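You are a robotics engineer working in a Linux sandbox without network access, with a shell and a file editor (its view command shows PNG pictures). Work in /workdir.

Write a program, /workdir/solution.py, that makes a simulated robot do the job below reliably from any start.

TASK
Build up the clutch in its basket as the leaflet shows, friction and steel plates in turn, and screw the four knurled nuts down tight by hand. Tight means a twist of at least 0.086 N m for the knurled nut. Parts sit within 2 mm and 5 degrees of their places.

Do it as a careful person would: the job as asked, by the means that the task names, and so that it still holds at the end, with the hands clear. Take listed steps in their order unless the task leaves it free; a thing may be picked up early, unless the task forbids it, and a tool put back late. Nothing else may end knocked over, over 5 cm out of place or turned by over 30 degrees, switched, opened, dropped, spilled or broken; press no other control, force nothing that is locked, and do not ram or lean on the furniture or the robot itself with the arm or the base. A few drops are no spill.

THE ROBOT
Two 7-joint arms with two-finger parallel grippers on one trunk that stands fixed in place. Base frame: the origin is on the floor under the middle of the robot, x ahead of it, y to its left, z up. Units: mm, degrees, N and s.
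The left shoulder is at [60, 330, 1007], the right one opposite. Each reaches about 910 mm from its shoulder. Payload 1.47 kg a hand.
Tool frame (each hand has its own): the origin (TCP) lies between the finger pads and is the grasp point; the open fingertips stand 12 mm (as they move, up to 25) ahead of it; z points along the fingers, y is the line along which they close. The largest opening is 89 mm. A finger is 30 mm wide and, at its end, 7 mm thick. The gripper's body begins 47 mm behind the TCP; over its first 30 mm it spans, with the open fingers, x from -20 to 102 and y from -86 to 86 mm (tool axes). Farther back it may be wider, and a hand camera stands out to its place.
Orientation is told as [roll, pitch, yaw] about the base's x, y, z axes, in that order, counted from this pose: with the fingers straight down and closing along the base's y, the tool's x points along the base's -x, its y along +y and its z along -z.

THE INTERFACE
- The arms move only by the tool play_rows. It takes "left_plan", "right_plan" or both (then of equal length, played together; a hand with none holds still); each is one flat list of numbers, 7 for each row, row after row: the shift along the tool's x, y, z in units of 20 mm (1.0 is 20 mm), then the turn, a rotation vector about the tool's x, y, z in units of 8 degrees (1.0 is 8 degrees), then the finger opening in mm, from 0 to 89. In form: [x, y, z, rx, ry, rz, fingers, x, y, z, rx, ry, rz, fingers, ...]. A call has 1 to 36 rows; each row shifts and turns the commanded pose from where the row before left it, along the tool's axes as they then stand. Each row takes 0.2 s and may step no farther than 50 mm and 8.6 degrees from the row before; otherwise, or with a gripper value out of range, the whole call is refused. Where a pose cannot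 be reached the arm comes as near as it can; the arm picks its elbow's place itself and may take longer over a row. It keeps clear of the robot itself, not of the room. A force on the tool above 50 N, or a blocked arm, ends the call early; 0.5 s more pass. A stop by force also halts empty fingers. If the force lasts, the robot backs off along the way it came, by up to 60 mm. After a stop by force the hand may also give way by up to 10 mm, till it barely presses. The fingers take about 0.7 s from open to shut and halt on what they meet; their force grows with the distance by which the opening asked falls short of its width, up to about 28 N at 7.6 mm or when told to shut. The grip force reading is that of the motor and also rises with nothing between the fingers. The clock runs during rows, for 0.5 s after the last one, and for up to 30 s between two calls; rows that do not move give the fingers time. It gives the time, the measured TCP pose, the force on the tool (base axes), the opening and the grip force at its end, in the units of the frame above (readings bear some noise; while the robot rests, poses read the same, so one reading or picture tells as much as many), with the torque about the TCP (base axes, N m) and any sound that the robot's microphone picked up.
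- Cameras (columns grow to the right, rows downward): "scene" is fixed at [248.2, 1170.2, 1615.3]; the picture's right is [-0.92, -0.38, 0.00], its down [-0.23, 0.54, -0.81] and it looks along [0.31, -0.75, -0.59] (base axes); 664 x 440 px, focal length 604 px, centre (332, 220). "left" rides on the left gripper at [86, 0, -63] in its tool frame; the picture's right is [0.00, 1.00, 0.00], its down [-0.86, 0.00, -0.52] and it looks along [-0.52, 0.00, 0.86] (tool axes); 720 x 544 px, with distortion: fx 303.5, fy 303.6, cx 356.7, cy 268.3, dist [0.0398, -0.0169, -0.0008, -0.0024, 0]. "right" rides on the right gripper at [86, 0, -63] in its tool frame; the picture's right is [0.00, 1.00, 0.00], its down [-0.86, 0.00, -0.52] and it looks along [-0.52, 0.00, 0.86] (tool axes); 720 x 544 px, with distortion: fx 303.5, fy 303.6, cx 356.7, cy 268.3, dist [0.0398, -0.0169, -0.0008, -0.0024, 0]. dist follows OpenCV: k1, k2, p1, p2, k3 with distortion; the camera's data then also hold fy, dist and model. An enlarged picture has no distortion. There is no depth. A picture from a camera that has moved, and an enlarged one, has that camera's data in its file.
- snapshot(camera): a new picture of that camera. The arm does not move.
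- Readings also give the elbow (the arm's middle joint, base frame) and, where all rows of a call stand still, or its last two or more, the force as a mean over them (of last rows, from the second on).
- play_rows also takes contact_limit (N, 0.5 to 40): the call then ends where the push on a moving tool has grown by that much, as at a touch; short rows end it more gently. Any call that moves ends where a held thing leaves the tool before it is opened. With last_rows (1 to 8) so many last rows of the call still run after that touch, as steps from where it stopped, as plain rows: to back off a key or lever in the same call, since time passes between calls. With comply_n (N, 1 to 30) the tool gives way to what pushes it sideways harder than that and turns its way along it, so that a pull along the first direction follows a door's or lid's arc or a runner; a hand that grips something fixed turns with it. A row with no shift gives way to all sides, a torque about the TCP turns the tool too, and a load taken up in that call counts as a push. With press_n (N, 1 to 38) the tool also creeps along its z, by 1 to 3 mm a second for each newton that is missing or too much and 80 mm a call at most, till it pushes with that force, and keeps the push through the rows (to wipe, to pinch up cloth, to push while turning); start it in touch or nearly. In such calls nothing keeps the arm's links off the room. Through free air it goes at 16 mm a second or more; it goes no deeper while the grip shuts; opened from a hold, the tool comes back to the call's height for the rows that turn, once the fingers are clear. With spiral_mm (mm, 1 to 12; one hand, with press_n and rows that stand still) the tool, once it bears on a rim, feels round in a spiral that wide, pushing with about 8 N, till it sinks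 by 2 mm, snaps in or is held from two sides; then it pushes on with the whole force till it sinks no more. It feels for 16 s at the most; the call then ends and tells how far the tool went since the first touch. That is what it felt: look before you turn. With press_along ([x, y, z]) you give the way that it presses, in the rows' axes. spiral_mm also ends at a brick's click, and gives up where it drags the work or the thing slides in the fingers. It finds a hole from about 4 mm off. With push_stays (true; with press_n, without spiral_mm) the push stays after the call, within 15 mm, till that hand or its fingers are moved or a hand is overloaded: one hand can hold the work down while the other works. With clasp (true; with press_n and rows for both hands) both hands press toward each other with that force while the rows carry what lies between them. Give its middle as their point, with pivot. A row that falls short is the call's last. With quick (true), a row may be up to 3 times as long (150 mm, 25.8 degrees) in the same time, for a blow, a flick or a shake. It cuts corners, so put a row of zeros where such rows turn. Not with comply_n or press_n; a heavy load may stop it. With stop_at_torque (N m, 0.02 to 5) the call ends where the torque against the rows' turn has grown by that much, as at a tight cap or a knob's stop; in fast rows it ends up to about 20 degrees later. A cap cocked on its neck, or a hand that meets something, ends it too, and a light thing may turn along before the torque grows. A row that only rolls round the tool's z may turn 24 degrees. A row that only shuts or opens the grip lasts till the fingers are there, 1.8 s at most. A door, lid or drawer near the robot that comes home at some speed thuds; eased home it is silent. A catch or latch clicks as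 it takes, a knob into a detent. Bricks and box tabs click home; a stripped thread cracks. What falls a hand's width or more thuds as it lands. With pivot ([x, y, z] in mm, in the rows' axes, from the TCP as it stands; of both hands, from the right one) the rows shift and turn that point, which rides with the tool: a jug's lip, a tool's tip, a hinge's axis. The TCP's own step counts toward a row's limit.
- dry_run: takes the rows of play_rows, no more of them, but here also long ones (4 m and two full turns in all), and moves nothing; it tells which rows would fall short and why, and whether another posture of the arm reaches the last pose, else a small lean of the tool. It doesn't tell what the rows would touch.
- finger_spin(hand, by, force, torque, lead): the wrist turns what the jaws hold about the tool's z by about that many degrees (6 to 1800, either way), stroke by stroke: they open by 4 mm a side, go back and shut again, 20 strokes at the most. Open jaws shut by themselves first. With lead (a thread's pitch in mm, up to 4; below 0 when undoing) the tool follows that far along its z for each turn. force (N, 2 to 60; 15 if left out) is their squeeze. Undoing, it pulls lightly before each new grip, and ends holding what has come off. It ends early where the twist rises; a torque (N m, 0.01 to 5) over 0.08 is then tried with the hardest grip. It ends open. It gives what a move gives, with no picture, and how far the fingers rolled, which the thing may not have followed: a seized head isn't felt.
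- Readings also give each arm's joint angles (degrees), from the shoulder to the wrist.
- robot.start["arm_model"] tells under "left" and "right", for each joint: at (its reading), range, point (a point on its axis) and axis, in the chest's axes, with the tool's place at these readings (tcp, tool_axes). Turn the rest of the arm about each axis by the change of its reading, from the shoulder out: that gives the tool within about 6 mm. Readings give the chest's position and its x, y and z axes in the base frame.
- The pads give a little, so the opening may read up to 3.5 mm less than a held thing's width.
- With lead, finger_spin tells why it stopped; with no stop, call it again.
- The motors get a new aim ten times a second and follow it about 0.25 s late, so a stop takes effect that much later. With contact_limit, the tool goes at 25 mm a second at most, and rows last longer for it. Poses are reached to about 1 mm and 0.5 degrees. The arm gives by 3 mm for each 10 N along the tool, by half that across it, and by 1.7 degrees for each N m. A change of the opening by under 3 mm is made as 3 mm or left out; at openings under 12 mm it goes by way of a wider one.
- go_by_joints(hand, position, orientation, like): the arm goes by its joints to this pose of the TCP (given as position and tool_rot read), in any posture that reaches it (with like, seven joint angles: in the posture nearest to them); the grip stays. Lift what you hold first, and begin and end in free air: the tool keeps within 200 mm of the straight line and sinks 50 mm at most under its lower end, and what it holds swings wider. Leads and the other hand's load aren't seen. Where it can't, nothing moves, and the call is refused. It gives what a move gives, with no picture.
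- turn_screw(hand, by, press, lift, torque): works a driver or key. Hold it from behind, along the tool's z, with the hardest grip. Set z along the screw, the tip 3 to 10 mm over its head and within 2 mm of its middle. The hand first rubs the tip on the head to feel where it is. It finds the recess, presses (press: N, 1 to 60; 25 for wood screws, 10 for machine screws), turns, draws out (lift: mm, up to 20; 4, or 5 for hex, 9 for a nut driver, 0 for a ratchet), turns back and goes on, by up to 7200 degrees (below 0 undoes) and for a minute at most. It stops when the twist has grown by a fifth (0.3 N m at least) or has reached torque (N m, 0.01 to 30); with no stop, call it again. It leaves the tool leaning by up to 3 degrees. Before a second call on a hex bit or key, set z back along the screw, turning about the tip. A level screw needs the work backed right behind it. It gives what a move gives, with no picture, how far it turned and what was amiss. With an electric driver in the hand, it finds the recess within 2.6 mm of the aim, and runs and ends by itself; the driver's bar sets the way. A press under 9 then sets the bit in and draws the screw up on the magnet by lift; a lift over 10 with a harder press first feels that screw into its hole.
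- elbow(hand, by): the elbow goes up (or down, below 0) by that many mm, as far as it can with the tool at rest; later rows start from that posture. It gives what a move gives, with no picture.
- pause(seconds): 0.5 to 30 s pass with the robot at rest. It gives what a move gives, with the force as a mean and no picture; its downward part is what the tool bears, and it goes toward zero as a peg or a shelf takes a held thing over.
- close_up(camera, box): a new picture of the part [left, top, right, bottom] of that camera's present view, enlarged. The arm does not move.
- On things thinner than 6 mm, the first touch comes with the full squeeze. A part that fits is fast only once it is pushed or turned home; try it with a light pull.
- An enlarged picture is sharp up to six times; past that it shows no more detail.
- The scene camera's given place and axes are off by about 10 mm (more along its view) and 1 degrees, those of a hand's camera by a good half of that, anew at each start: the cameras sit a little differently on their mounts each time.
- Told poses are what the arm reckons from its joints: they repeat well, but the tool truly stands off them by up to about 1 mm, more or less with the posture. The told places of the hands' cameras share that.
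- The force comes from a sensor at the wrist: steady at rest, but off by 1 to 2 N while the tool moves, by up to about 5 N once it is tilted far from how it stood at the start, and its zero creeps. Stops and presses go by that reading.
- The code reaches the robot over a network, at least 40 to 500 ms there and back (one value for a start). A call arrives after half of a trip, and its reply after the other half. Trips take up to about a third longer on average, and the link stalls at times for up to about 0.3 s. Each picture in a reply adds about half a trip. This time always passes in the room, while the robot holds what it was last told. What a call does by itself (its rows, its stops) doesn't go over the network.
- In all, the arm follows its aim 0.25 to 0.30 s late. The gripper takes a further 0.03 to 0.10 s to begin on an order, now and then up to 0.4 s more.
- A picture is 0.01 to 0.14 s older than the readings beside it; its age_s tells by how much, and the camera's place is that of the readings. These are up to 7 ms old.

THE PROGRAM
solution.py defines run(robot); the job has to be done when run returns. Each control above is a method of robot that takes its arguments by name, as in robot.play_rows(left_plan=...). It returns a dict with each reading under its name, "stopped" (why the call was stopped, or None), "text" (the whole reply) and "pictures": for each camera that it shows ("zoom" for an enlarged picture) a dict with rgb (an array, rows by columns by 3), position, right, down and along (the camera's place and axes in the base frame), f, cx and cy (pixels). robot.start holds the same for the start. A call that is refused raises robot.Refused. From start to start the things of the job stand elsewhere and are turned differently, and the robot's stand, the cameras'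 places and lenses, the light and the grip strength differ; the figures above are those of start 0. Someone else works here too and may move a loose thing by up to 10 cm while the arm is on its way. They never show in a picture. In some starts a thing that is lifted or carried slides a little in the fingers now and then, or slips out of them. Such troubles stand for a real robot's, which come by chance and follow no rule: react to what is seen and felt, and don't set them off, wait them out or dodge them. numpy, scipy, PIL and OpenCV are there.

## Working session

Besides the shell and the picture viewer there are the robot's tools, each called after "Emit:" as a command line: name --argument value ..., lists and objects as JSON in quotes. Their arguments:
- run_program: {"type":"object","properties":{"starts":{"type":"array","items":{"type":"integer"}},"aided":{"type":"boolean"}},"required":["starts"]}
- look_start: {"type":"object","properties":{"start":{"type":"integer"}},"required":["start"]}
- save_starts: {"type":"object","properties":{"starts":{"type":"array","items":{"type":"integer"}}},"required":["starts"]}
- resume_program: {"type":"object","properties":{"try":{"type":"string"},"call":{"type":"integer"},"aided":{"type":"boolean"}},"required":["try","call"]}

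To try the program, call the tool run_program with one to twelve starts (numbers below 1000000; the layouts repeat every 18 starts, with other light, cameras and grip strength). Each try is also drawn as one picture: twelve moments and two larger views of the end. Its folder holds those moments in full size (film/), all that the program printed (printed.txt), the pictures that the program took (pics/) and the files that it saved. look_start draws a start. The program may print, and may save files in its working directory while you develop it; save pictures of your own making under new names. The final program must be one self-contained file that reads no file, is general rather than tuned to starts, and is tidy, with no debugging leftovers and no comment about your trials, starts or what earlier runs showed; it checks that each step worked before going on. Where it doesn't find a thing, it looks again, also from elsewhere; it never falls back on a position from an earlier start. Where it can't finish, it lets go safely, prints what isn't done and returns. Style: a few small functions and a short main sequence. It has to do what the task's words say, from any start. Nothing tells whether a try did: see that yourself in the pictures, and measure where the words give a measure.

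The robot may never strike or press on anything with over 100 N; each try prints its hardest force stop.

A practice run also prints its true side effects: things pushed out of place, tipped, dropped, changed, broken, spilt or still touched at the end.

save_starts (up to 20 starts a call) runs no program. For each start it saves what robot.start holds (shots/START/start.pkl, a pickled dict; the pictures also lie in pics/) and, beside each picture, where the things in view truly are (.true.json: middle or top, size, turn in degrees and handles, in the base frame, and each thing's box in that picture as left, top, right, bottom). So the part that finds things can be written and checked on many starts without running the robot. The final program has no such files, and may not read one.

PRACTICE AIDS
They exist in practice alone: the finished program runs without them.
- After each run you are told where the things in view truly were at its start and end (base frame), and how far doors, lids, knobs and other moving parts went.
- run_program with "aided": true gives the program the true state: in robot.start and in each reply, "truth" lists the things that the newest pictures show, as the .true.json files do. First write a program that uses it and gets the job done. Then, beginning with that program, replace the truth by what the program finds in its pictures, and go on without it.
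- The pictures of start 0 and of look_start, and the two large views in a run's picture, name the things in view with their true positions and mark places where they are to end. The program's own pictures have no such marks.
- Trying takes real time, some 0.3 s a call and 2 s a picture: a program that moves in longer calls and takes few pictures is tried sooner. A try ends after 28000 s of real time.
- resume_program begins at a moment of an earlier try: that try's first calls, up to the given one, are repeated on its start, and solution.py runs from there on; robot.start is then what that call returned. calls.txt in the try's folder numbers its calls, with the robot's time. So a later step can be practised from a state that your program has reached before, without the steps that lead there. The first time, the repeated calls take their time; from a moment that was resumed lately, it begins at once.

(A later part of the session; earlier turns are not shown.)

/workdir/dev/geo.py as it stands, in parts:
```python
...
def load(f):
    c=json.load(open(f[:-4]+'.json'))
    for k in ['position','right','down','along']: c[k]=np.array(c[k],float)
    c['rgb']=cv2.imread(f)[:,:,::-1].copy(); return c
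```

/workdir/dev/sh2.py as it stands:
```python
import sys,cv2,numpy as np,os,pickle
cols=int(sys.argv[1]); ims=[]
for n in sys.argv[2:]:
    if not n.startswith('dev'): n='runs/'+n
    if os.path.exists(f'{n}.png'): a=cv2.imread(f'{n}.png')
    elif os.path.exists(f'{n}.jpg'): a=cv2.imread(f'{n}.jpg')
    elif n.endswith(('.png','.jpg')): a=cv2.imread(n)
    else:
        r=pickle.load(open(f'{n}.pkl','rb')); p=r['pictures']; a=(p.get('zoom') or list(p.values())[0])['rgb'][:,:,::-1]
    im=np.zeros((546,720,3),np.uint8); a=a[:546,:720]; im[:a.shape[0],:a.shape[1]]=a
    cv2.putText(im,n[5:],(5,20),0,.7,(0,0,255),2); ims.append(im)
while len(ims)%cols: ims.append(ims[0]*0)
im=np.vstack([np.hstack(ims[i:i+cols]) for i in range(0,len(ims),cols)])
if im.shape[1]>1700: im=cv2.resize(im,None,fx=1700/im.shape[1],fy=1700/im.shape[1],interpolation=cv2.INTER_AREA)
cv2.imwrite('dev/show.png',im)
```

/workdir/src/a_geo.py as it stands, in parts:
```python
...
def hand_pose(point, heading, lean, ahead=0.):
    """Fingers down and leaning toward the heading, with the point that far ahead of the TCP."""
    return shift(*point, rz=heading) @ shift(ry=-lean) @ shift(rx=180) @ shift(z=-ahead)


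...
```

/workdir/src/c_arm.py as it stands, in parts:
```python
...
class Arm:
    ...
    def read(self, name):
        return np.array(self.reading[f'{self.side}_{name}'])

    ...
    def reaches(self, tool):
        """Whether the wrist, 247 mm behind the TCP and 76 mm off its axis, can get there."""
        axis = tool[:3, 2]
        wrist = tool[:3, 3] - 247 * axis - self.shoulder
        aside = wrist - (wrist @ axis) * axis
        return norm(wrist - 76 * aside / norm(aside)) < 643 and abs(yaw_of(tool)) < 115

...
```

View /workdir/dev/show.png

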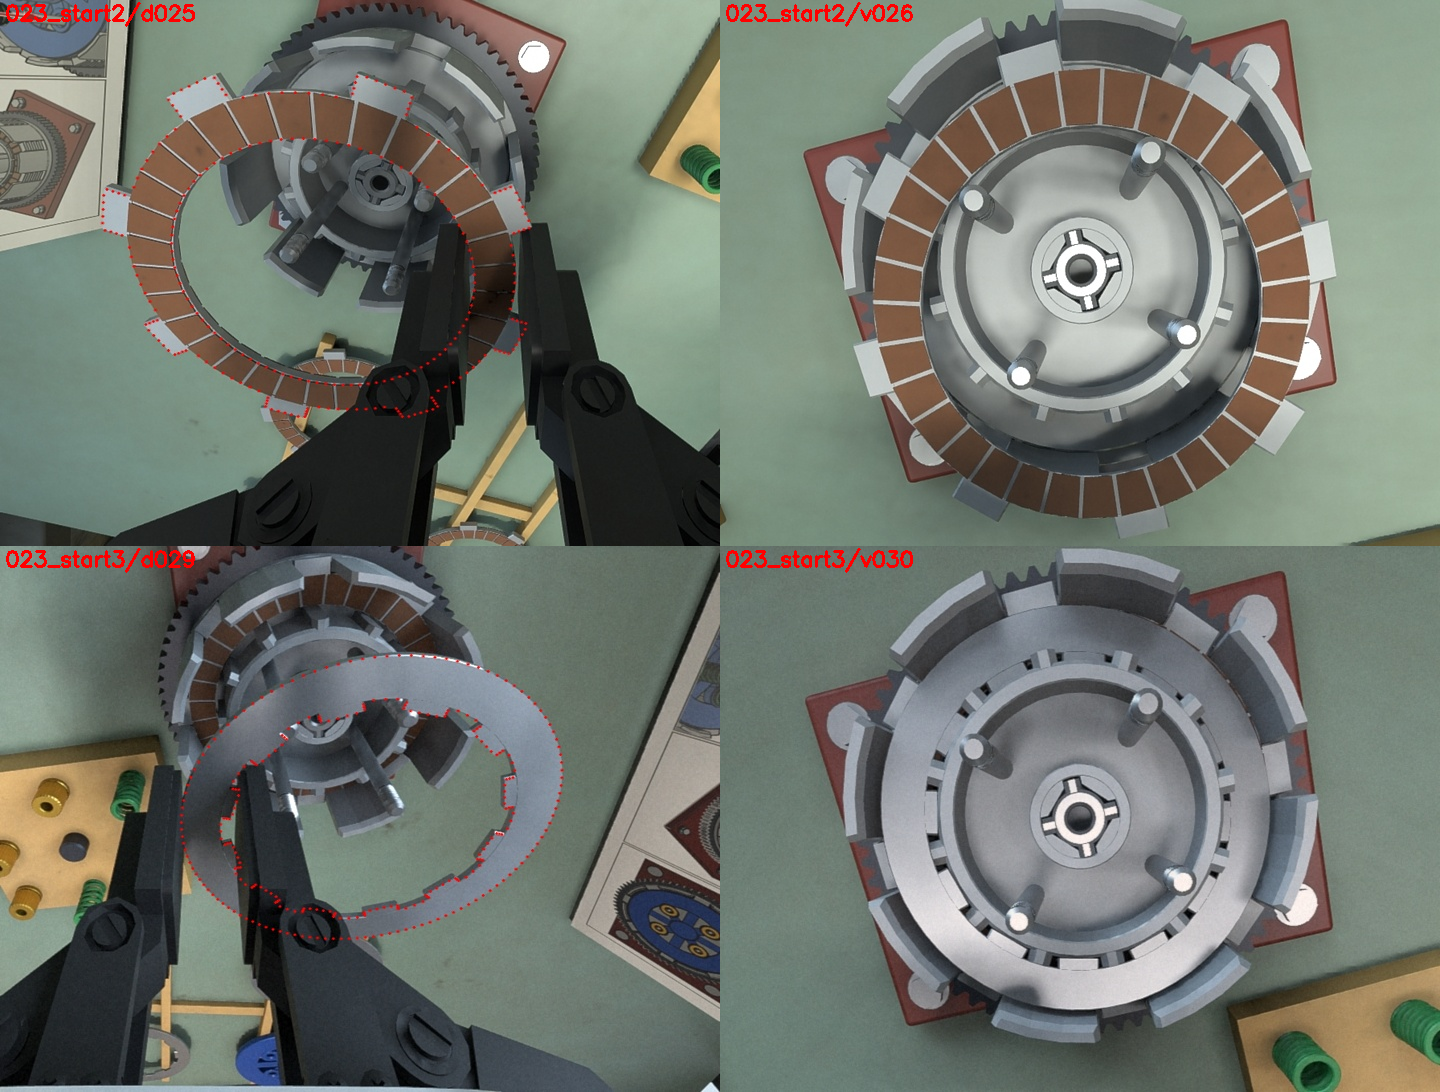

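```bash
cd /workdir; for i in 1 2 3 4 5; do echo "--- t$i"; cat dev/t$i.py | cut -c1-220; done; for r in 003 004 005 006 007 008; do echo "== $r"; tail -n 12 runs/${r}_start0/printed.txt | cut -c1-200; done
```

```text
--- t1
def run(robot):
    L=Arm(robot,'left')
    L.go(T([520,330,1050],rpy(0,0,85))); L.go(T([600,300,1000],lean(-13,0)))
    B=at(785,159.7,777)
    L.go(tool([785,160,880],-45,12,0),settle=3); L.st('over basket')
    B=L.see(np.vstack([M_BK,M_SH]),B,150,'b0',[5,5,5,.01,.01,5])
    H=at(611.5,216.5,740,6.8)
    L.go(tool([611.5,216.5,880],-38,12,0),grip=75,settle=3); L.st('over hub')
    H=L.see(M_HUB,H,150,'h0',[5,5,5,.01,.01,5])
    G=tool(H[:3,3]+Z*46,yaw(H)-45,12,7)
    L.go(up(G,50)); L.go(G,step=15,settle=3); L.st('at hub'); L.jaws(0,5); L.st('gripped')
    hold=inv(L.pose)@H
    L.go(up(G,20),step=8); L.st('lift'); L.go(up(G,90),step=20)
    hold=inv(L.pose)@L.see(M_HUB,L.pose@hold,150,'h1',FREE)
    L.go(up(B,45)@inv(hold),step=25,settle=3); L.st('hover')
    hold=inv(L.pose)@L.see(M_HUB,L.pose@hold,150,'h2',FREE)
    L.go(up(B,36)@inv(hold),settle=3); L.st('hover2'); print(vec(inv(B)@L.pose@hold))
    L.go(up(B,-3)@inv(hold),step=3,contact_limit=6); L.st('down'); print(vec(inv(B)@L.pose@hold))
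    L.see(M_HUB,L.pose@hold,150,'h3',FREE)
    L.jaws(66,3); L.go(up(L.aim,70),step=20)
    L.see(M_HUB,B,150,'h4',FREE); scene(L,[785,160,800],'s0')
--- t2
def run(robot):
    L=Arm(robot,'left'); 
    B=at(785.3,159.1,776,-.7)
    L.go(up(L.aim,20))
    F=at(602,371,749,18); th=10
    L.go(tool([602,371,880],-4,th,0),grip=30,settle=3)
    F=L.see(M_FR,F,150,'f0',[5,5,5,.01,.01,5])
    az=-4; side=rz(az)@[0,1,0]
    G=tool(np.r_[F[:2,3],745]+side*46,az,th,tip(15))
    L.go(up(G,30)); L.go(G,step=10,settle=3); L.st('at'); L.jaws(0,4); L.st('gripped')
    hold=inv(L.pose)@F
    hold=inv(L.pose)@L.see(M_FR,L.pose@hold,150,'f1',FREE)
    L.go(up(G,20),step=8); L.st('lift'); L.go(up(G,105),step=20)
    hold=inv(L.pose)@L.see(M_FR,L.pose@hold,150,'f2',FREE)
    k=wrap(yaw(L.pose@hold)-yaw(L.pose)-13+0.7,45)
    goal=B@at(0,0,0,round((yaw(L.pose@hold)-yaw(L.pose)-13)/45)*45)
    L.go(up(goal,75)@inv(hold),step=25,settle=3); L.st('hover')
    hold=inv(L.pose)@L.see(M_FR,L.pose@hold,150,'f3',FREE)
    L.go(up(goal,42)@inv(hold),step=10,settle=3); L.st('hover2'); print(vec(inv(goal)@L.pose@hold))
    L.go(up(L.aim,-10),step=2,contact_limit=3); L.st('down'); print(vec(inv(goal)@L.pose@hold))
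    L.see(M_FR,L.pose@hold,150,'f4',FREE); scene(L,[785,160,800],'s0')
    L.jaws(25,3); scene(L,[785,160,800],'s1'); L.go(up(L.aim,50),step=20)
    L.go(tool([785,160,880],-13,20,0),grip=89,settle=3)
    L.see(M_FR,up(goal,3.4),150,'f5',FREE); scene(L,[785,160,800],'s2')
--- t3
def run(robot):
    L=Arm(robot,'left'); 
    B=at(785.3,159.1,776,-.7)
    hold=inv(L.pose)@L.see(M_FR,up(B,42),150,'f3',FREE)
    L.go(B@at(*OFF)@inv(hold),step=10,settle=3); print(vec(inv(B)@L.pose@hold))
    L.jaws(25,3); L.go(up(L.aim,50),step=20)
    L.go(tool([785,160,880],-13,20,0),grip=89,settle=3)
    L.see(M_FR,up(B,3.4),150,'f5',FREE); scene(L,[785,160,800],'s2')
--- t4
def run(robot):
    L=Arm(robot,'left'); R=Arm(robot,'right')
    B=at(785.3,159.1,776,-.7)
    R.go(T([520,-300,1050],rpy(0,0,-85))); R.go(T([560,-330,950],lean(0,0)))
    h=take_plate(L,M_ST,at(618,-57,749,0),83,0,42.7,'s1'); drop_plate(L,M_ST,h,B,30,6.4,'s1')
    h=take_plate(L,M_FR,at(612,508,749,19),86,0,45.5,'f2'); drop_plate(L,M_FR,h,B,45,8.4,'f2')
    h=take_plate(R,M_ST,at(602,-196,749,14),-97,0,42.7,'s2r'); P=relay_plate(R,M_ST,h,(618,-57),83,'s2r')
    h=take_plate(L,M_ST,P,83,0,42.7,'s2'); drop_plate(L,M_ST,h,B,30,11.4,'s2')
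    h=take_plate(L,M_FR,at(746,359,749,19),-94,0,45.5,'f3'); drop_plate(L,M_FR,h,B,45,13.4,'f3')
    h=take_plate(R,M_ST,at(761,-74,749,28),-97,14,42.7,'s3r'); P=relay_plate(R,M_ST,h,(618,-57),83,'s3r')
    h=take_plate(L,M_ST,P,83,0,42.7,'s3'); drop_plate(L,M_ST,h,B,30,16.4,'s3')
    h=take_plate(L,M_FR,at(755,499,749,19),-94,10,45.5,'f4'); drop_plate(L,M_FR,h,B,45,18.4,'f4')
    L.go(up(L.aim,1))
--- t5
def take_round(A,E,P,h,depth,dia,az,th,tag,size=50,prior=[5,5,.5,.01,.01,.01],opening=10,off=0):
    A.go(up(A.aim,max(0,880-A.aim[2,3])),settle=0)
    A.go(tool(P[:3,3]+Z*(h+60),az,th,24),grip=dia+opening,settle=3); A.sync()
    z=P[2,3]; P=A.see(E,P,size,tag+'a',prior,reaches=(24,16,12,8,6,4,3,2)); P[2,3]=z
    G=tool(P[:3,3]+Z*(h-depth),az,th,tip(dia))@T((-off,0,0))
    A.exact(up(G,20)); A.go(G,step=8,settle=3); A.st('at'); A.jaws(0,3); A.st('gripped')
    hold=inv(A.pose)@P; print('hold',vec(hold)); hold[1,3]=0
    A.go(up(G,25),step=8,settle=0); A.go(up(G,100),step=25)
    return hold
def run(robot):
    L=Arm(robot,'left'); R=Arm(robot,'right')
    B=at(785.3,159.1,776,-.7)
    L.exact(tool([785,160,880],-45,12,0),grip=40)
    H=L.see(M_HUB[100:],B,150,'hub',[5,5,5,.01,.01,5])
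    h=take_round(L,M_LI,at(653.5,82.5,742.3),25,5,16,-45,8,'l',off=10.5)
    L.see(M_LI,L.pose@h,50,'lb',[3,3,3,.5,.5,.01])
    goal=at(*H[:2,3],797-16,yaw(L.pose@h))
    L.exact(up(goal,62)@inv(h),step=30); 
    L.see(M_LI,L.pose@h,50,'lc',[3,3,3,.5,.5,.01])
    L.exact(up(goal,45)@inv(h)); L.go(up(L.aim,-47),step=4,contact_limit=4); L.st('down'); print(vec(inv(goal)@L.pose@h))
    L.look([785,160,810],80,'ld'); L.jaws(21,3); L.st('open'); L.go(up(L.aim,50),step=15); L.see(M_LI,goal,80,'le',[3,3,3,.01,.01,.01])
    h=take_round(R,M_PP,at(743.5,-213.5,749,3.8),22,10,25,5,8,'pr',150,[5,5,5,.01,.01,5],20)
    h=inv(R.pose)@R.see(M_PP,R.pose@h,150,'prb',FREE)
    goal=at(618,-57,749,0)
    R.go(up(goal,60)@inv(h),step=30); R.exact(up(goal,12)@inv(h)); R.go(up(R.aim,-13),step=4,contact_limit=3); R.st('relay down')
    R.jaws(40,3); R.go(up(R.aim,100),step=25); R.go(T([560,-330,950],lean(0,0)))
    h=take_round(L,M_PP,goal,22,9,25,-45,8,'p',150,[5,5,5,.01,.01,5],20,off=11)
    h=inv(L.pose)@L.see(M_PP,L.pose@h,150,'pb',FREE)
    goal=up(H,21.5)
    L.go(up(goal,60)@inv(h),step=30); L.sync()
    h=inv(L.pose)@L.see(M_PP,L.pose@h,150,'pc',FREE)
    L.exact(up(goal,43)@inv(h)); L.go(up(L.aim,-44),step=3,contact_limit=4); L.st('down'); print(vec(inv(goal)@L.pose@h))
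    L.see(M_PP,L.pose@h,150,'pd',FREE); L.jaws(29,3); L.st('open'); L.go(up(L.aim,50),step=15); L.see(M_PP,goal,150,'pe',FREE); scene(L,[785,160,800],'pf')
    for i,(p,a) in enumerate((((697.5,44),-45),((697,83.5),45),((695.5,124),-135),((654.5,43),135))):
        h=take_round(L,M_SP,at(*p,757.6),24,9,14.5,-13,16,f'sp{i}')
        L.see(M_SP,L.pose@h,50,f'sp{i}b',[3,3,3,2,2,.01])
        goal=H@at(*unit(a)[:2]*25,26.6); goal[:3,:3]=rz(yaw(L.pose@h))
        L.go(up(goal,50)@inv(h),step=30); L.exact(up(goal,36)@inv(h)); L.go(up(L.aim,-28),step=4,contact_limit=3); L.st('down'); print(vec(inv(goal)@L.pose@h))
        L.jaws(21,3); L.go(up(L.aim,50),step=15); L.see(M_SP,goal,80,f'sp{i}e',[3,3,3,.01,.01,.01])
    scene(L,[785,160,800],'spf'); L.go(up(L.aim,1))
== 003
right_joint angles: [54.8, -19.7, -16.6, 113.9, -5.5, 85.1, -140.4]
right_elbow: [43.2, -381.0, 1299.9]
left joints allow a turn about the tool's z of: [0.0, -360.0]
chest position: [0.1, 0.0, 1007.1]
chest axes: [[1.0, 0.0, 0.0], [0.0, 1.0, 0.0], [0.0, 0.0, 1.0]]
dict_keys(['stopped', 'text', 'clock', 'left_position', 'left_tool_rot', 'left_force', 'left_moment', 'left_gripper_width', 'left_grip_force', 'left_joint angles', 'left_elbow', 'right_position', 'rig
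taken
3.06 times; it has an f, cx and cy of its own
3.04 times; it has an f, cx and cy of its own
3.05 times; it has an f, cx and cy of its own
3.04 times; it has an f, cx and cy of its own
{'position': (3,), 'right': (3,), 'down': (3,), 'along': (3,), 'f': 922.0, 'cx': -10.1, 'cy': 207.6, 'age_s': 0.014, 'rgb': (546, 720, 3)}
== 004
basket_top [752.8 218.4 972.3] 2.48 times; it has an f, cx and cy of its own
basket_side [691.9 169.6 905.3] 2.48 times; it has an f, cx and cy of its own
hub_top [658.1 209.5 910.1] 3.34 times; it has an f, cx and cy of its own
hub_side [517.5 214.9 884.5] 3.34 times; it has an f, cx and cy of its own
fr_top [637.3 365.7 891.1] 2.90 times; it has an f, cx and cy of its own
fr_side [509.7 371.2 865.5] 2.90 times; it has an f, cx and cy of its own
block_top [654.3 143.6 899.6] 2.90 times; it has an f, cx and cy of its own
block_side [560.4  84.  878.7] 3.61 times; it has an f, cx and cy of its own
st_top [598.8 -69.8 934.5] 2.90 times; it has an f, cx and cy of its own
st_side [525.6 -57.1 865.1] 2.90 times; it has an f, cx and cy of its own
pp_top [ 695.3 -159.9  888.8] 3.34 times; it has an f, cx and cy of its own
pp_side [ 652.8 -211.6  875.6] 3.34 times; it has an f, cx and cy of its own
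== 005
0 left hand would fall short: row 11, 12 (row 11: the arm is stretched; short by 12.0 mm and 0.0 degrees; no clear posture reaches the last pose from here; it does with the tool turned by [16.0, -25.0
5 every row is in reach
10 every row is in reach
15 every row is in reach
20 every row is in reach
b1 [-0.3  0.5 -0.5] [46.8, 36.2, -41.0, 94.1, 41.9, 30.7, -26.4] 2.90 times; it has an f, cx and cy of its own
b2 [ 0.7 -0.2  0.2] [38.2, 47.1, -41.0, 69.9, 36.2, 54.1, -17.3] 2.90 times; it has an f, cx and cy of its own
b3 [ 0.2 -0.1  0.7] [22.6, 39.5, -25.1, 77.5, 48.8, 54.0, -73.4] 2.90 times; it has an f, cx and cy of its own
b4 [-0.2  0.2  0.2] [60.3, 54.4, -61.8, 79.9, 32.6, 46.7, 31.0] 2.90 times; it has an f, cx and cy of its own
b5 [-0.2  0.5 -0.7] [3.3, 29.1, 11.9, 129.0, 6.1, -37.9, -9.4] 2.90 times; it has an f, cx and cy of its own
b6 [0.1 0.5 0.6] [2.5, 50.0, 11.2, 127.4, -2.1, -76.4, -8.5] 2.90 times; it has an f, cx and cy of its own
b7 [ 1.  -0.3 -0. ] [20.2, 31.7, -8.1, 97.5, 10.8, 20.4, -7.9] 9.01 times; it has an f, cx and cy of its own
== 006
s3 [ 5.7 12.4 -0.2] [57.0, 80.2, -95.9, 42.9, -90.5, -77.1, 175.6] 3.18 times; it has an f, cx and cy of its own
s4 [0.3 0.4 0.5] [91.5, 89.2, -88.2, 126.0, -35.7, -72.1, 100.2] 3.18 times; it has an f, cx and cy of its own
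p0 [-1.   1.1 -0.4] [30.2, 27.3, -20.0, 110.7, 28.9, 14.0, -21.6] 3.18 times; it has an f, cx and cy of its own
p1 [ 0.5 -0.7  0.7] [24.6, 45.8, -23.6, 70.3, 20.4, 57.8, -10.8] 3.18 times; it has an f, cx and cy of its own
p2 [-0.2  0.2 -0.1] [59.7, 47.7, -52.8, 93.5, 14.1, 37.6, 53.3] 3.18 times; it has an f, cx and cy of its own
p3 [-0.3  0.8  1. ] [-12.4, 35.2, 16.5, 91.9, 26.6, 41.1, -78.6] 3.18 times; it has an f, cx and cy of its own
p4 [-0.2 -0.2 -1.4] [-46.7, 79.9, 78.5, 128.6, 27.6, -66.2, -85.7] 3.18 times; it has an f, cx and cy of its own
t0 [ 0.6  1.  -0.6] [-41.5, 66.2, 91.6, 120.9, 80.4, -69.4, -103.9] 3.18 times; it has an f, cx and cy of its own
t1 [-8.1 -2.3 -0.5] [4.8, 77.9, 82.5, 23.6, 101.0, -95.0, -161.5] 3.18 times; it has an f, cx and cy of its own
t2 [-0.2 -0.2  0.5] [-5.4, 65.9, 65.9, 56.3, 113.3, -86.0, -85.1] 3.18 times; it has an f, cx and cy of its own
t3 [-0.7 -1.5  0.6] [-18.4, 84.3, 103.4, 68.7, 89.4, -94.6, -175.1] 3.18 times; it has an f, cx and cy of its own
t4 [-0.4  0.1  0. ] [-49.9, 80.4, 82.5, 151.7, 32.5, -84.0, -79.3] 3.18 times; it has an f, cx and cy of its own
== 007
[48.2, 42.4, -66.4, 104.5, 43.6, 63.6, 45.9]
[31.7, 26.1, -38.4, 107.2, 19.8, 53.4, -95.9]
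[30.2, 46.1, -48.9, 83.2, 32.1, 76.5, -22.8]
down [598.5 370.7 765. ] [-0.1, 10.0, -180.0] F [-1.3, 0.0, 4.7] [-0.01, 0.0, 0.03] w 49.9 0.1 None 76.4
open56 [598.2 370.6 764.9] [-0.1, 10.0, 180.0] F [-0.6, 0.0, -0.3] [0.01, -0.1, 0.01] w 55.1 0.0 None 78.8
open60 [598.2 370.6 764.9] [-0.1, 10.0, 180.0] F [-0.4, -0.2, -0.1] [0.02, -0.06, 0.02] w 60.0 0.1 None 80.3
open64 [598.2 370.7 765. ] [-0.1, 10.0, 180.0] F [-0.6, 0.1, 0.3] [0.01, -0.08, 0.01] w 63.5 0.2 None 81.7
open68 [598.2 370.7 764.9] [-0.1, 10.0, -180.0] F [-0.7, -0.2, -0.3] [0.04, -0.11, 0.02] w 67.3 0.0 None 83.3
open72 [598.2 370.8 764.8] [-0.1, 10.0, -180.0] F [-0.6, -0.3, -0.1] [0.06, -0.09, 0.02] w 72.8 0.0 None 84.9
up [598.4 371.4 802.4] [-0.1, 10.0, 180.0] F [-0.3, -0.3, -0.4] [0.04, -0.06, 0.01] w 72.8 0.0 None 86.8
[{'name': 'clutch hub', 'centre': [611.0, 217.0, 769.0], 'size': [103.0, 103.0, 58.0], 'yaw': -83.0, 'tilt': 0, 'foot_top_z': [740.0, 798.0]}, {'name': 'friction plate', 'centre': [600.0, 371.0, 790.0
shake [601.1 371.1 860.1] [0.0, 10.3, -179.8] F [-0.5, 0.0, -0.3] [0.01, -0.07, 0.01] w 72.8 0.0 None 91.0
== 008
cl [ 0.43 -0.74  1.13] [-0.19  0.04 -0.14]
cl [-0.46 -0.59  0.93] [-0.19  0.04 -0.14]
cl [-0.25 -0.71  1.16] [-0.19  0.04 -0.14]
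cl [-0.3  -0.44  1.21] [-0.19  0.04 -0.14]
cl [ 0.05 -0.68  0.57] [-0.19  0.04 -0.14]
cl [ 0.15 -0.85  0.77] [-0.19  0.04 -0.14]
dn [ 0.35 -0.95  0.37] [-0.19  0.04 -0.14]
dn [ 0.85 -0.95  0.27] [-0.19  0.04 -0.14]
dn [ 0.05 -1.05  0.47] [-0.19  0.04 -0.14]
dn [-0.15 -1.25  0.67] [-0.19  0.04 -0.14]
dn [ 0.35 -0.55  0.67] [-0.19  0.04 -0.14]
dn [ 0.15 -0.85  0.77] [-0.19  0.04 -0.14]
```

```bash
cd /workdir; tail -n 5 runs/007_start0/printed.txt | cut -c1-900; sed -n '/def run/,$p' runs/007_start0/solution.py | cut -c1-240; ls runs/007_start0 runs/007_start0/pics; cat dev/fing.py
```

```text
open68 [598.2 370.7 764.9] [-0.1, 10.0, -180.0] F [-0.7, -0.2, -0.3] [0.04, -0.11, 0.02] w 67.3 0.0 None 83.3
open72 [598.2 370.8 764.8] [-0.1, 10.0, -180.0] F [-0.6, -0.3, -0.1] [0.06, -0.09, 0.02] w 72.8 0.0 None 84.9
up [598.4 371.4 802.4] [-0.1, 10.0, 180.0] F [-0.3, -0.3, -0.4] [0.04, -0.06, 0.01] w 72.8 0.0 None 86.8
[{'name': 'clutch hub', 'centre': [611.0, 217.0, 769.0], 'size': [103.0, 103.0, 58.0], 'yaw': -83.0, 'tilt': 0, 'foot_top_z': [740.0, 798.0]}, {'name': 'friction plate', 'centre': [600.0, 371.0, 790.0], 'size': [115.0, 115.0, 3.0], 'yaw': -72.0, 'tilt': 0, 'foot_top_z': [788.0, 793.0]}, {'name': 'steel plate', 'centre': [618.0, -57.0, 750.0], 'size': [102.0, 102.0, 2.0], 'yaw': -90.0, 'tilt': 0, 'foot_top_z': [749.0, 751.0]}, {'name': 'friction plate', 'centre': [612.0, 510.0, 751.0], 'size': [115.0, 115.0, 3.0], 'yaw': -72.0, 'tilt': 0, 'foot_top_z': [749.0, 752.0]}, {'name': 'steel plate', 'centre': [602.0, -196.0, 750.0], 'size': [102.0, 102.0, 2.0], 'yaw': -76.0, 'tilt': 0, 'foot_top_z': [749.0, 751.0]}, {'name': 'friction plate', 'centre': [745.0, 360.0, 751.0], 'size': [115.0, 115.0, 3.0], 'yaw': -72.0, 'tilt': 0, 'foot_top_z': [749.0, 752.0]}, {'name': 'steel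 plate', 'centre': [76
shake [601.1 371.1 860.1] [0.0, 10.3, -179.8] F [-0.5, 0.0, -0.3] [0.01, -0.07, 0.01] w 72.8 0.0 None 91.0
def run(robot):
    L=Arm(robot,'left')
    L.go([520,330,1050],rpy(0,0,85)); L.go([600,300,1000],lean(-13,0),grip=89)
    p=np.array([784.6,160,860]); R=lean(-13,12)
    for i in range(6):
        L.go(p,R); print(i,*err(L,p,R),L.r['clock'])
    for i in range(3):
        L.play([[0,0,0,0,0,0,89]]); print('zero',*err(L,p,R))
    for i in range(6):
        L.play([[0,.2/20,0,0,0,0,89]]); print('y.2',*err(L,p,R))
    for i in range(6):
        L.play([[.2/20,0,0,0,0,0,89]]); print('x.2',*err(L,p,R))
    for i in range(4):
        L.play([[0,0,0,0,0,.2/8,89]]); print('rz.2',*err(L,p,R))
    L.r=robot.pause(seconds=2); print('pause',*err(L,p,R)); print(L.r['text'])
    # calibration views
    k=0
    for (P,dist,az,th,size) in [([784,160,785],150,-13,31,150),([784,160,785],330,-13,31,150),([784,160,785],160,-13,15,150),([784,160,785],200,-60,28,150),([784,160,785],200,35,28,150)]:
        view(robot,L,P,dist,lean(az,th),size,f'b{k}'); k+=1
    k=0
    for (dist,az,th,off) in [(150,0,12,(0,0)),(330,0,12,(0,0)),(220,0,12,(0,70)),(220,0,12,(0,-70)),(220,0,12,(70,0)),(200,80,0,(0,0)),(200,-80,0,(0,0)),(200,0,-10,(0,0))]:
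        Q=np.array([602,371,752.]); R=lean(az,th); al=R@np.array([-0.518,0,0.855])
        L.go(Q+[*off,0]-al*dist-R@np.array([86,0,-63.]),R)
        c=dict(position=L.p+L.R@[86,0,-63],right=L.R@[0,1,0],down=L.R@[-.855,0,-.518],along=L.R@[-.518,0,.855],f=303.5,cx=357,cy=268)
        u=proj(c,Q); h=72/dist*303
        save(f'f{k}',robot.close_up(camera='left',box=[u[0]-1.32*h,u[1]-h,u[0]+1.32*h,u[1]+h])); k+=1; print(L.r['left_joint angles'])
    # inside grip on a friction plate
    R=lean(0,10); z=R[:,2]
    tip=np.array([602,371,749-4.]); 
    L.go(tip-z*19+[0,0,40],R,grip=50); L.go(tip-z*19+[0,0,10],R); L.go(tip-z*19,R,contact_limit=8); L.go(tip-z*19,R); st(L,'down')
    save('g0',robot.snapshot(camera='left'))
    for g in (56,60,64,68,72):
        L.grip=g; L.play([[0,0,0,0,0,0,g]]*3); st(L,f'open{g}')
    save('g1',robot.snapshot(camera='left'))
    L.go(L.p+[0,0,40],R,step=10); st(L,'up')
    save('g2',robot.snapshot(camera='left')); print(L.r['truth'])
    sc=robot.start['pictures']['scene']; u=proj(sc,L.p)
    save('g3',robot.close_up(camera='scene',box=[u[0]-66,u[1]-44,u[0]+66,u[1]+44]))
    L.go([660,300,860],lean(-30,10)); L.go([602,371,860],R);st(L,'shake')
    save('g4',robot.snapshot(camera='left'))
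runs/007_start0:
b0.pkl
b1.pkl
b2.pkl
b3.pkl
b4.pkl
calls.txt
f0.pkl
f1.pkl
f2.pkl
f3.pkl
f4.pkl
f5.pkl
f6.pkl
f7.pkl
film
film.png
g0.pkl
g1.pkl
g2.pkl
g3.pkl
g4.pkl
pics
printed.txt
solution.py

runs/007_start0/pics:
000_left.json
000_left.png
000_right.json
000_right.png
000_scene.json
000_scene.png
036_zoom.json
036_zoom.png
038_zoom.json
038_zoom.png
041_zoom.json
041_zoom.png
043_zoom.json
043_zoom.png
046_zoom.json
046_zoom.png
048_zoom.json
048_zoom.png
051_zoom.json
051_zoom.png
053_zoom.json
053_zoom.png
055_zoom.json
055_zoom.png
058_zoom.json
058_zoom.png
060_zoom.json
060_zoom.png
063_zoom.json
063_zoom.png
065_zoom.json
065_zoom.png
071_left.json
071_left.png
079_left.json
079_left.png
081_left.json
081_left.png
082_zoom.json
082_zoom.png
086_left.json
086_left.png
from ef import *
from lib1 import rpy
d=np.array([2.71,-7.89,0.21,-0.39,0.35,0.51])
def tip(w): return 24.4-54.7+np.sqrt(54.7**2-((w-18)/2)**2)
def fingers(w):
    t=tip(w); E=[]
    for s in (1,-1):
        E+=[line((15,s*(w/2+6.3),t-38),(15,s*(w/2+6.3),t-3)),line((12,s*(w/2),t),(-12,s*w/2,t)),line((-15,s*(w/2),t-38),(-15,s*(w/2),t-3)),line((14,s*(w/2+1),t-1),(14,s*(w/2+6.3),t-1)),line((7,s*(w/2+12.3),t-40),(7,s*(w/2+12.3),t-12))]
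    return np.vstack(E)
ims=[]
for n,w in (('g0',49.9),('g1',72.8)):
    c=pickle.load(open(f'runs/007_start0/{n}.pkl','rb'))['pictures']['left']
    A=np.column_stack([c['right'],c['down'],c['along']]); s=np.sin(np.radians(31.2)); co=np.cos(np.radians(31.2))
    R=A@np.array([[0,-co,-s],[1,0,0],[0,-s,co]]).T; p=c['position']-R@[86.1,0,-63]
    ims.append(draw(fix(c,d),place(fingers(w),p,R),2.5)[550:,300:1500])
sheet(ims,1)
```

```bash
cd /workdir; python3 dev/sh2.py 2 007_start0/g1 007_start0/g2 007_start0/g3 007_start0/g4
```

```text
(no output)
```

View /workdir/dev/show.png

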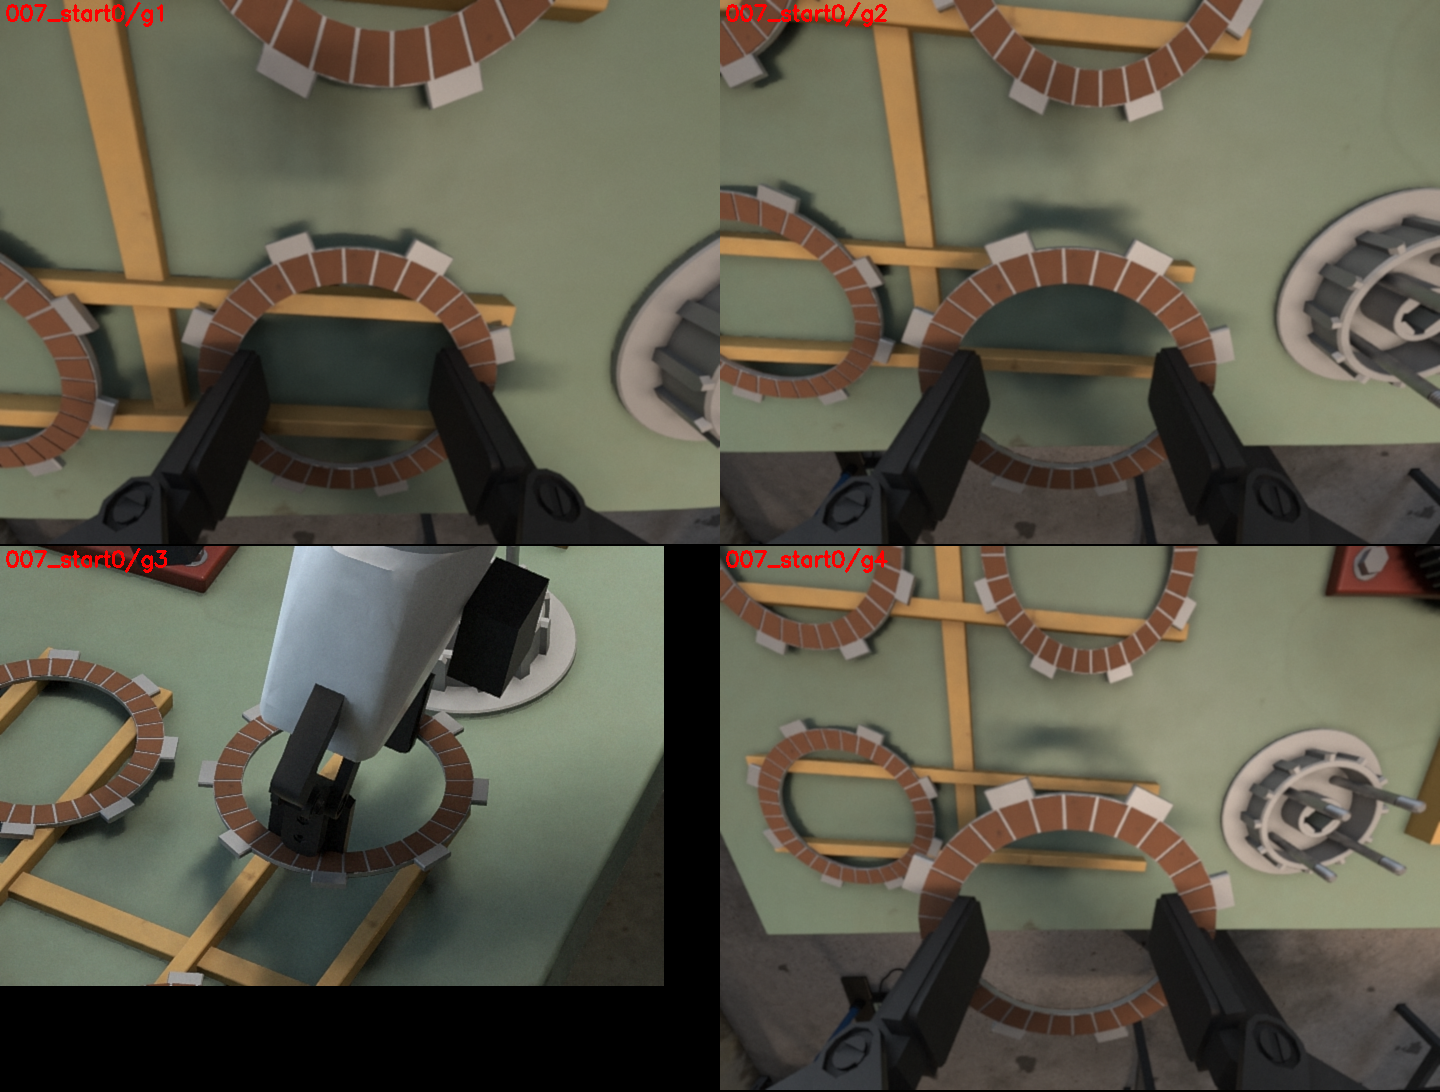

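```bash
cd /workdir/dev; cat ef.py | grep -n "def sheet" -A8; cd /workdir; PYTHONPATH=dev python3 dev/fing.py; ls -la dev/show.png
```

```text
48:def sheet(ims,cols,f='dev/o.png'):
49-    H=max(i.shape[0] for i in ims); W=max(i.shape[1] for i in ims)
50-    ims=[cv2.copyMakeBorder(i,0,H-i.shape[0],0,W-i.shape[1],0) for i in ims]
51-    while len(ims)%cols: ims.append(ims[0]*0)
52-    cv2.imwrite(f,np.vstack([np.hstack(ims[i:i+cols]) for i in range(0,len(ims),cols)]))
-rw-r--r-- 1 agent agent 1791027 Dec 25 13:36 dev/show.pngTraceback (most recent call last):
  File "/workdir/dev/fing.py", line 1, in <module>
    from ef import *
  File "/workdir/dev/ef.py", line 2, in <module>
    from ba import *
  File "/workdir/dev/ba.py", line 2, in <module>
    from geo import *
  File "/workdir/dev/geo.py", line 1, in <module>
    import numpy as np, cv2, pickle, json
ModuleNotFoundError: No module named 'cv2'
```

View /workdir/dev/show.png

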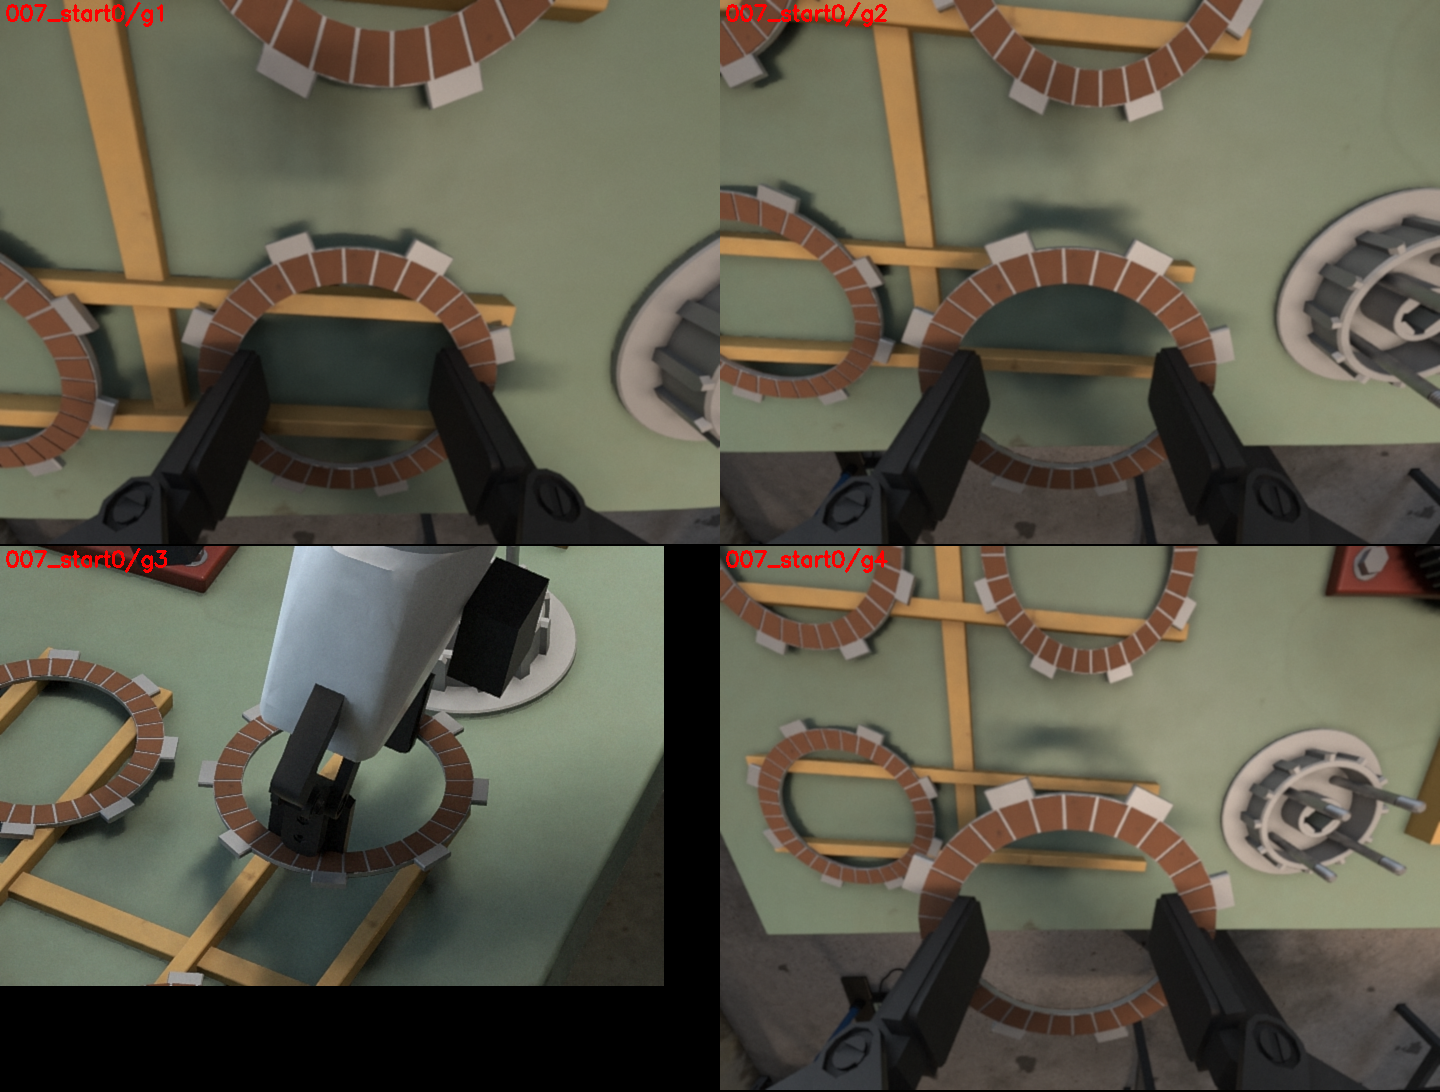

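```bash
cd /workdir; python3 dev/fing.py; ls -la dev/o.png
```

```text
-rw-r--r-- 1 agent agent 1568126 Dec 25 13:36 dev/o.png
```

View /workdir/dev/o.png

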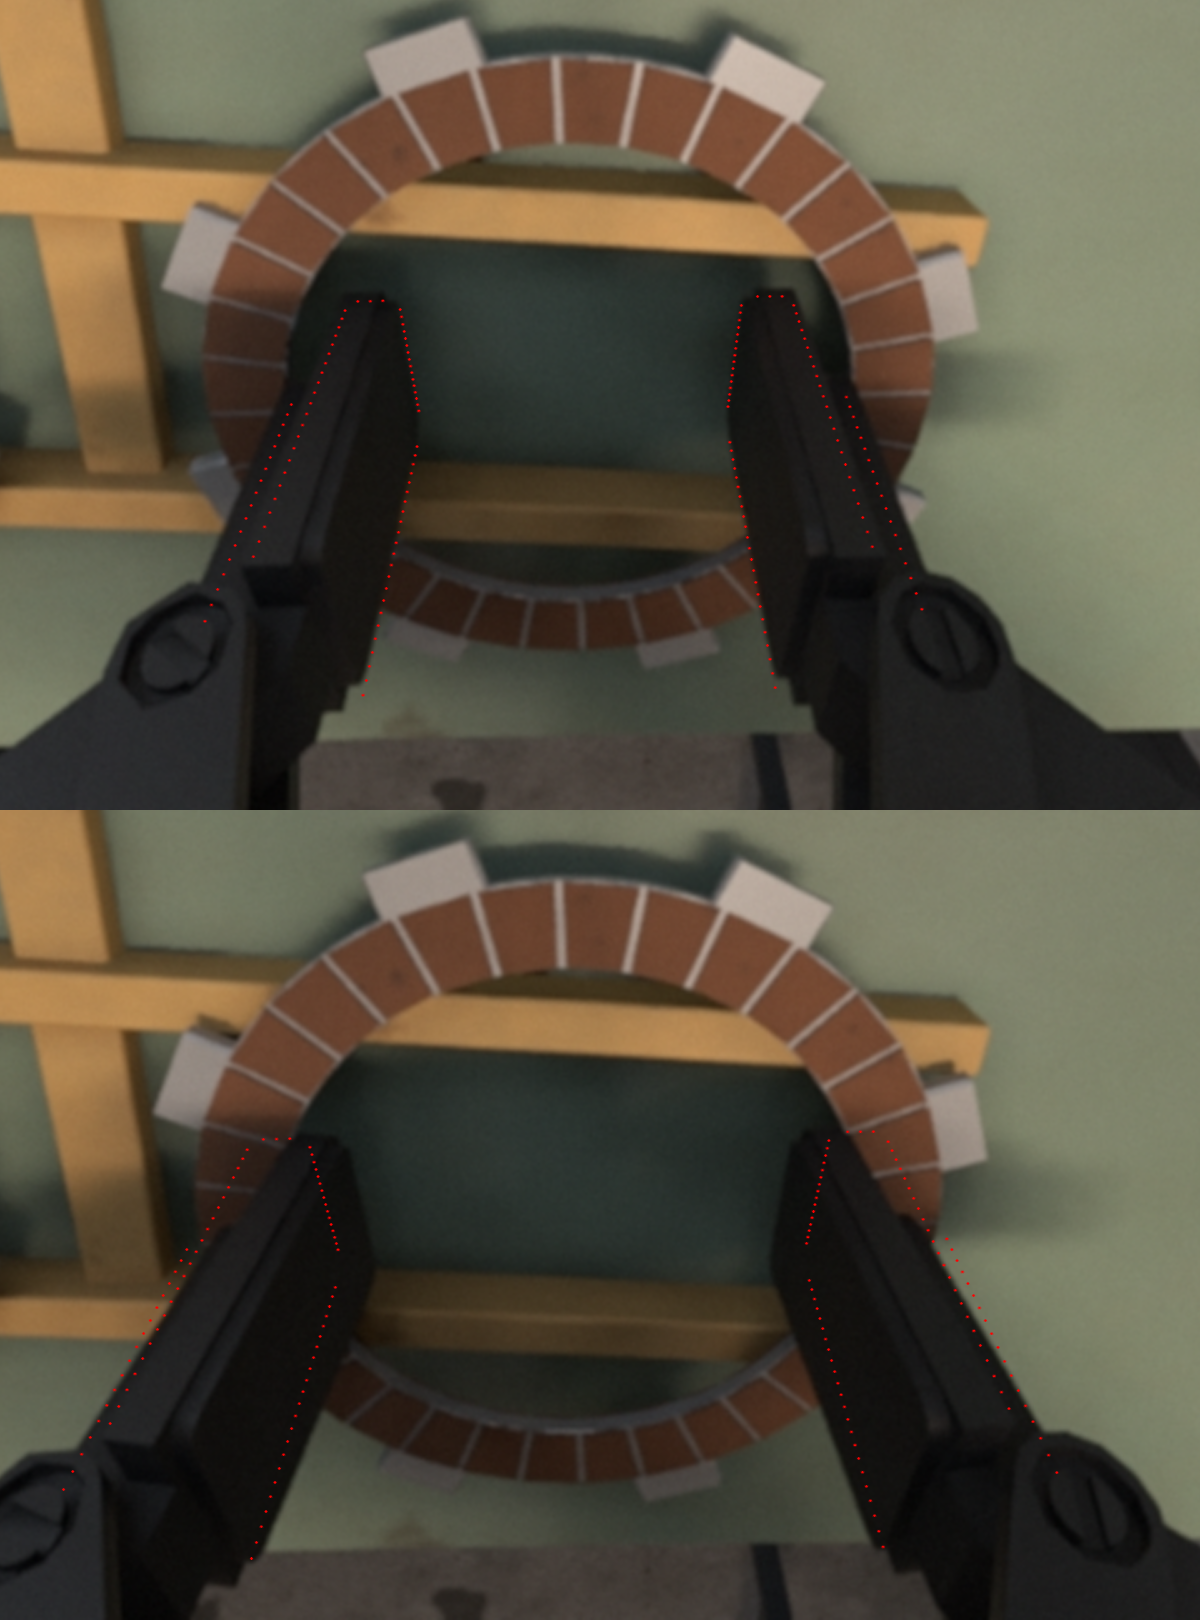

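```bash
cd /workdir; cat > dev/reach.py <<'E'
exec(open('src/a_geo.py').read()+open('src/b_see.py').read()+open('src/c_arm.py').read())
def arm(s):
    a=Arm.__new__(Arm); a.shoulder=np.array([60,330*s,1007.]); return a
L,R=arm(1),arm(-1)
def need(a,p,h,ah=20):
    return next((l for l in range(0,40) if a.reaches(hand_pose(p,h,l,ah))),None)
for n,a,p in (('basket',L,(785,160,798)),('basket hi',L,(785,160,850)),('F far',L,(811,515,745)),('F far',L,(811,360,745)),('F far',L,(770,500,745)),('S nl',L,(684,-87,745)),('S nl',L,(640,-70,745)),('S nl',L,(590,-49,745)),('S nl R',R,(684,-49,745)),('S fl',R,(820,-56,745)),('S fl',R,(780,-80,745)),('S nr L',L,(600,-190,745))):
    print(n,p,[need(a,p,h) for h in (-30,-15,0,15,30)])
E
python3 dev/reach.py; python3 - <<'E'
import json,glob
for s in range(18):
    f=glob.glob(f'/workdir/shots/{s}/pics/*scene*.true.json')
    if not f: continue
    t=json.load(open(f[0])); t=t if isinstance(t,list) else t.get('things',t)
    print(s,[(int(x['centre'][0]),int(x['centre'][1])) for x in t if x['name']=='steel plate'],[(int(x['centre'][0]),int(x['centre'][1])) for x in t if x['name']=='friction plate'])
E
```

```text
basket (785, 160, 798) [7, 7, 7, 7, 9]
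basket hi (785, 160, 850) [8, 8, 8, 9, 11]
F far (811, 515, 745) [18, 15, 13, 13, 13]
F far (811, 360, 745) [9, 8, 8, 8, 9]
F far (770, 500, 745) [4, 3, 3, 3, 3]
S nl (684, -87, 745) [7, 8, 9, 11, 18]
S nl (640, -70, 745) [0, 0, 0, 0, 0]
S nl (590, -49, 745) [0, 0, 0, 0, 0]
S nl R (684, -49, 745) [0, 0, 0, 0, 0]
S fl (820, -56, 745) [None, 27, 23, 21, 22]
S fl (780, -80, 745) [16, 12, 11, 10, 10]
S nr L (600, -190, 745) [7, 8, 10, 14, None]
0 [(618, -57), (602, -196), (761, -74)] [(602, 371), (612, 510), (745, 360), (756, 500)]
1 [(684, -59), (639, -192), (820, -105)] [(618, 362), (618, 502), (762, 362), (762, 502)]
2 [(644, -65), (632, -205), (788, -78)] [(618, 362), (618, 502), (762, 362), (762, 502)]
3 [(656, -76), (634, -215), (798, -99)] [(612, 371), (609, 511), (756, 374), (753, 514)]
4 [(590, -80), (597, -219), (734, -73)] [(667, 366), (659, 505), (811, 374), (803, 514)]
5 [(635, -87), (635, -227), (779, -87)] [(618, 362), (618, 502), (762, 362), (762, 502)]
6 [(619, -49), (613, -188), (763, -56)] [(618, 362), (618, 502), (762, 362), (762, 502)]
7 [(630, -59), (628, -199), (774, -61)] [(618, 362), (618, 502), (762, 362), (762, 502)]
8 [(676, -61), (632, -194), (813, -106)] [(618, 362), (618, 502), (762, 362), (762, 502)]
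9 [(637, -58), (608, -195), (778, -87)] [(611, 368), (617, 508), (755, 362), (761, 502)]
10 [(639, -55), (610, -192), (780, -85)] [(622, 365), (613, 505), (765, 374), (757, 513)]
11 [(655, -66), (625, -203), (796, -96)] [(611, 372), (607, 512), (754, 375), (751, 515)]
12 [(619, -69), (602, -208), (762, -87)] [(615, 368), (629, 508), (758, 353), (773, 492)]
13 [(608, -86), (627, -225), (751, -67)] [(618, 368), (626, 508), (761, 359), (770, 498)]
14 [(602, -83), (621, -222), (744, -63)] [(624, 365), (620, 505), (768, 369), (764, 509)]
15 [(640, -56), (620, -194), (783, -76)] [(624, 368), (628, 508), (768, 364), (772, 504)]
16 [(679, -52), (639, -186), (817, -94)] [(604, 365), (601, 505), (748, 368), (745, 508)]
17 [(591, -73), (591, -213), (735, -73)] [(621, 369), (621, 509), (765, 370), (765, 510)]
```

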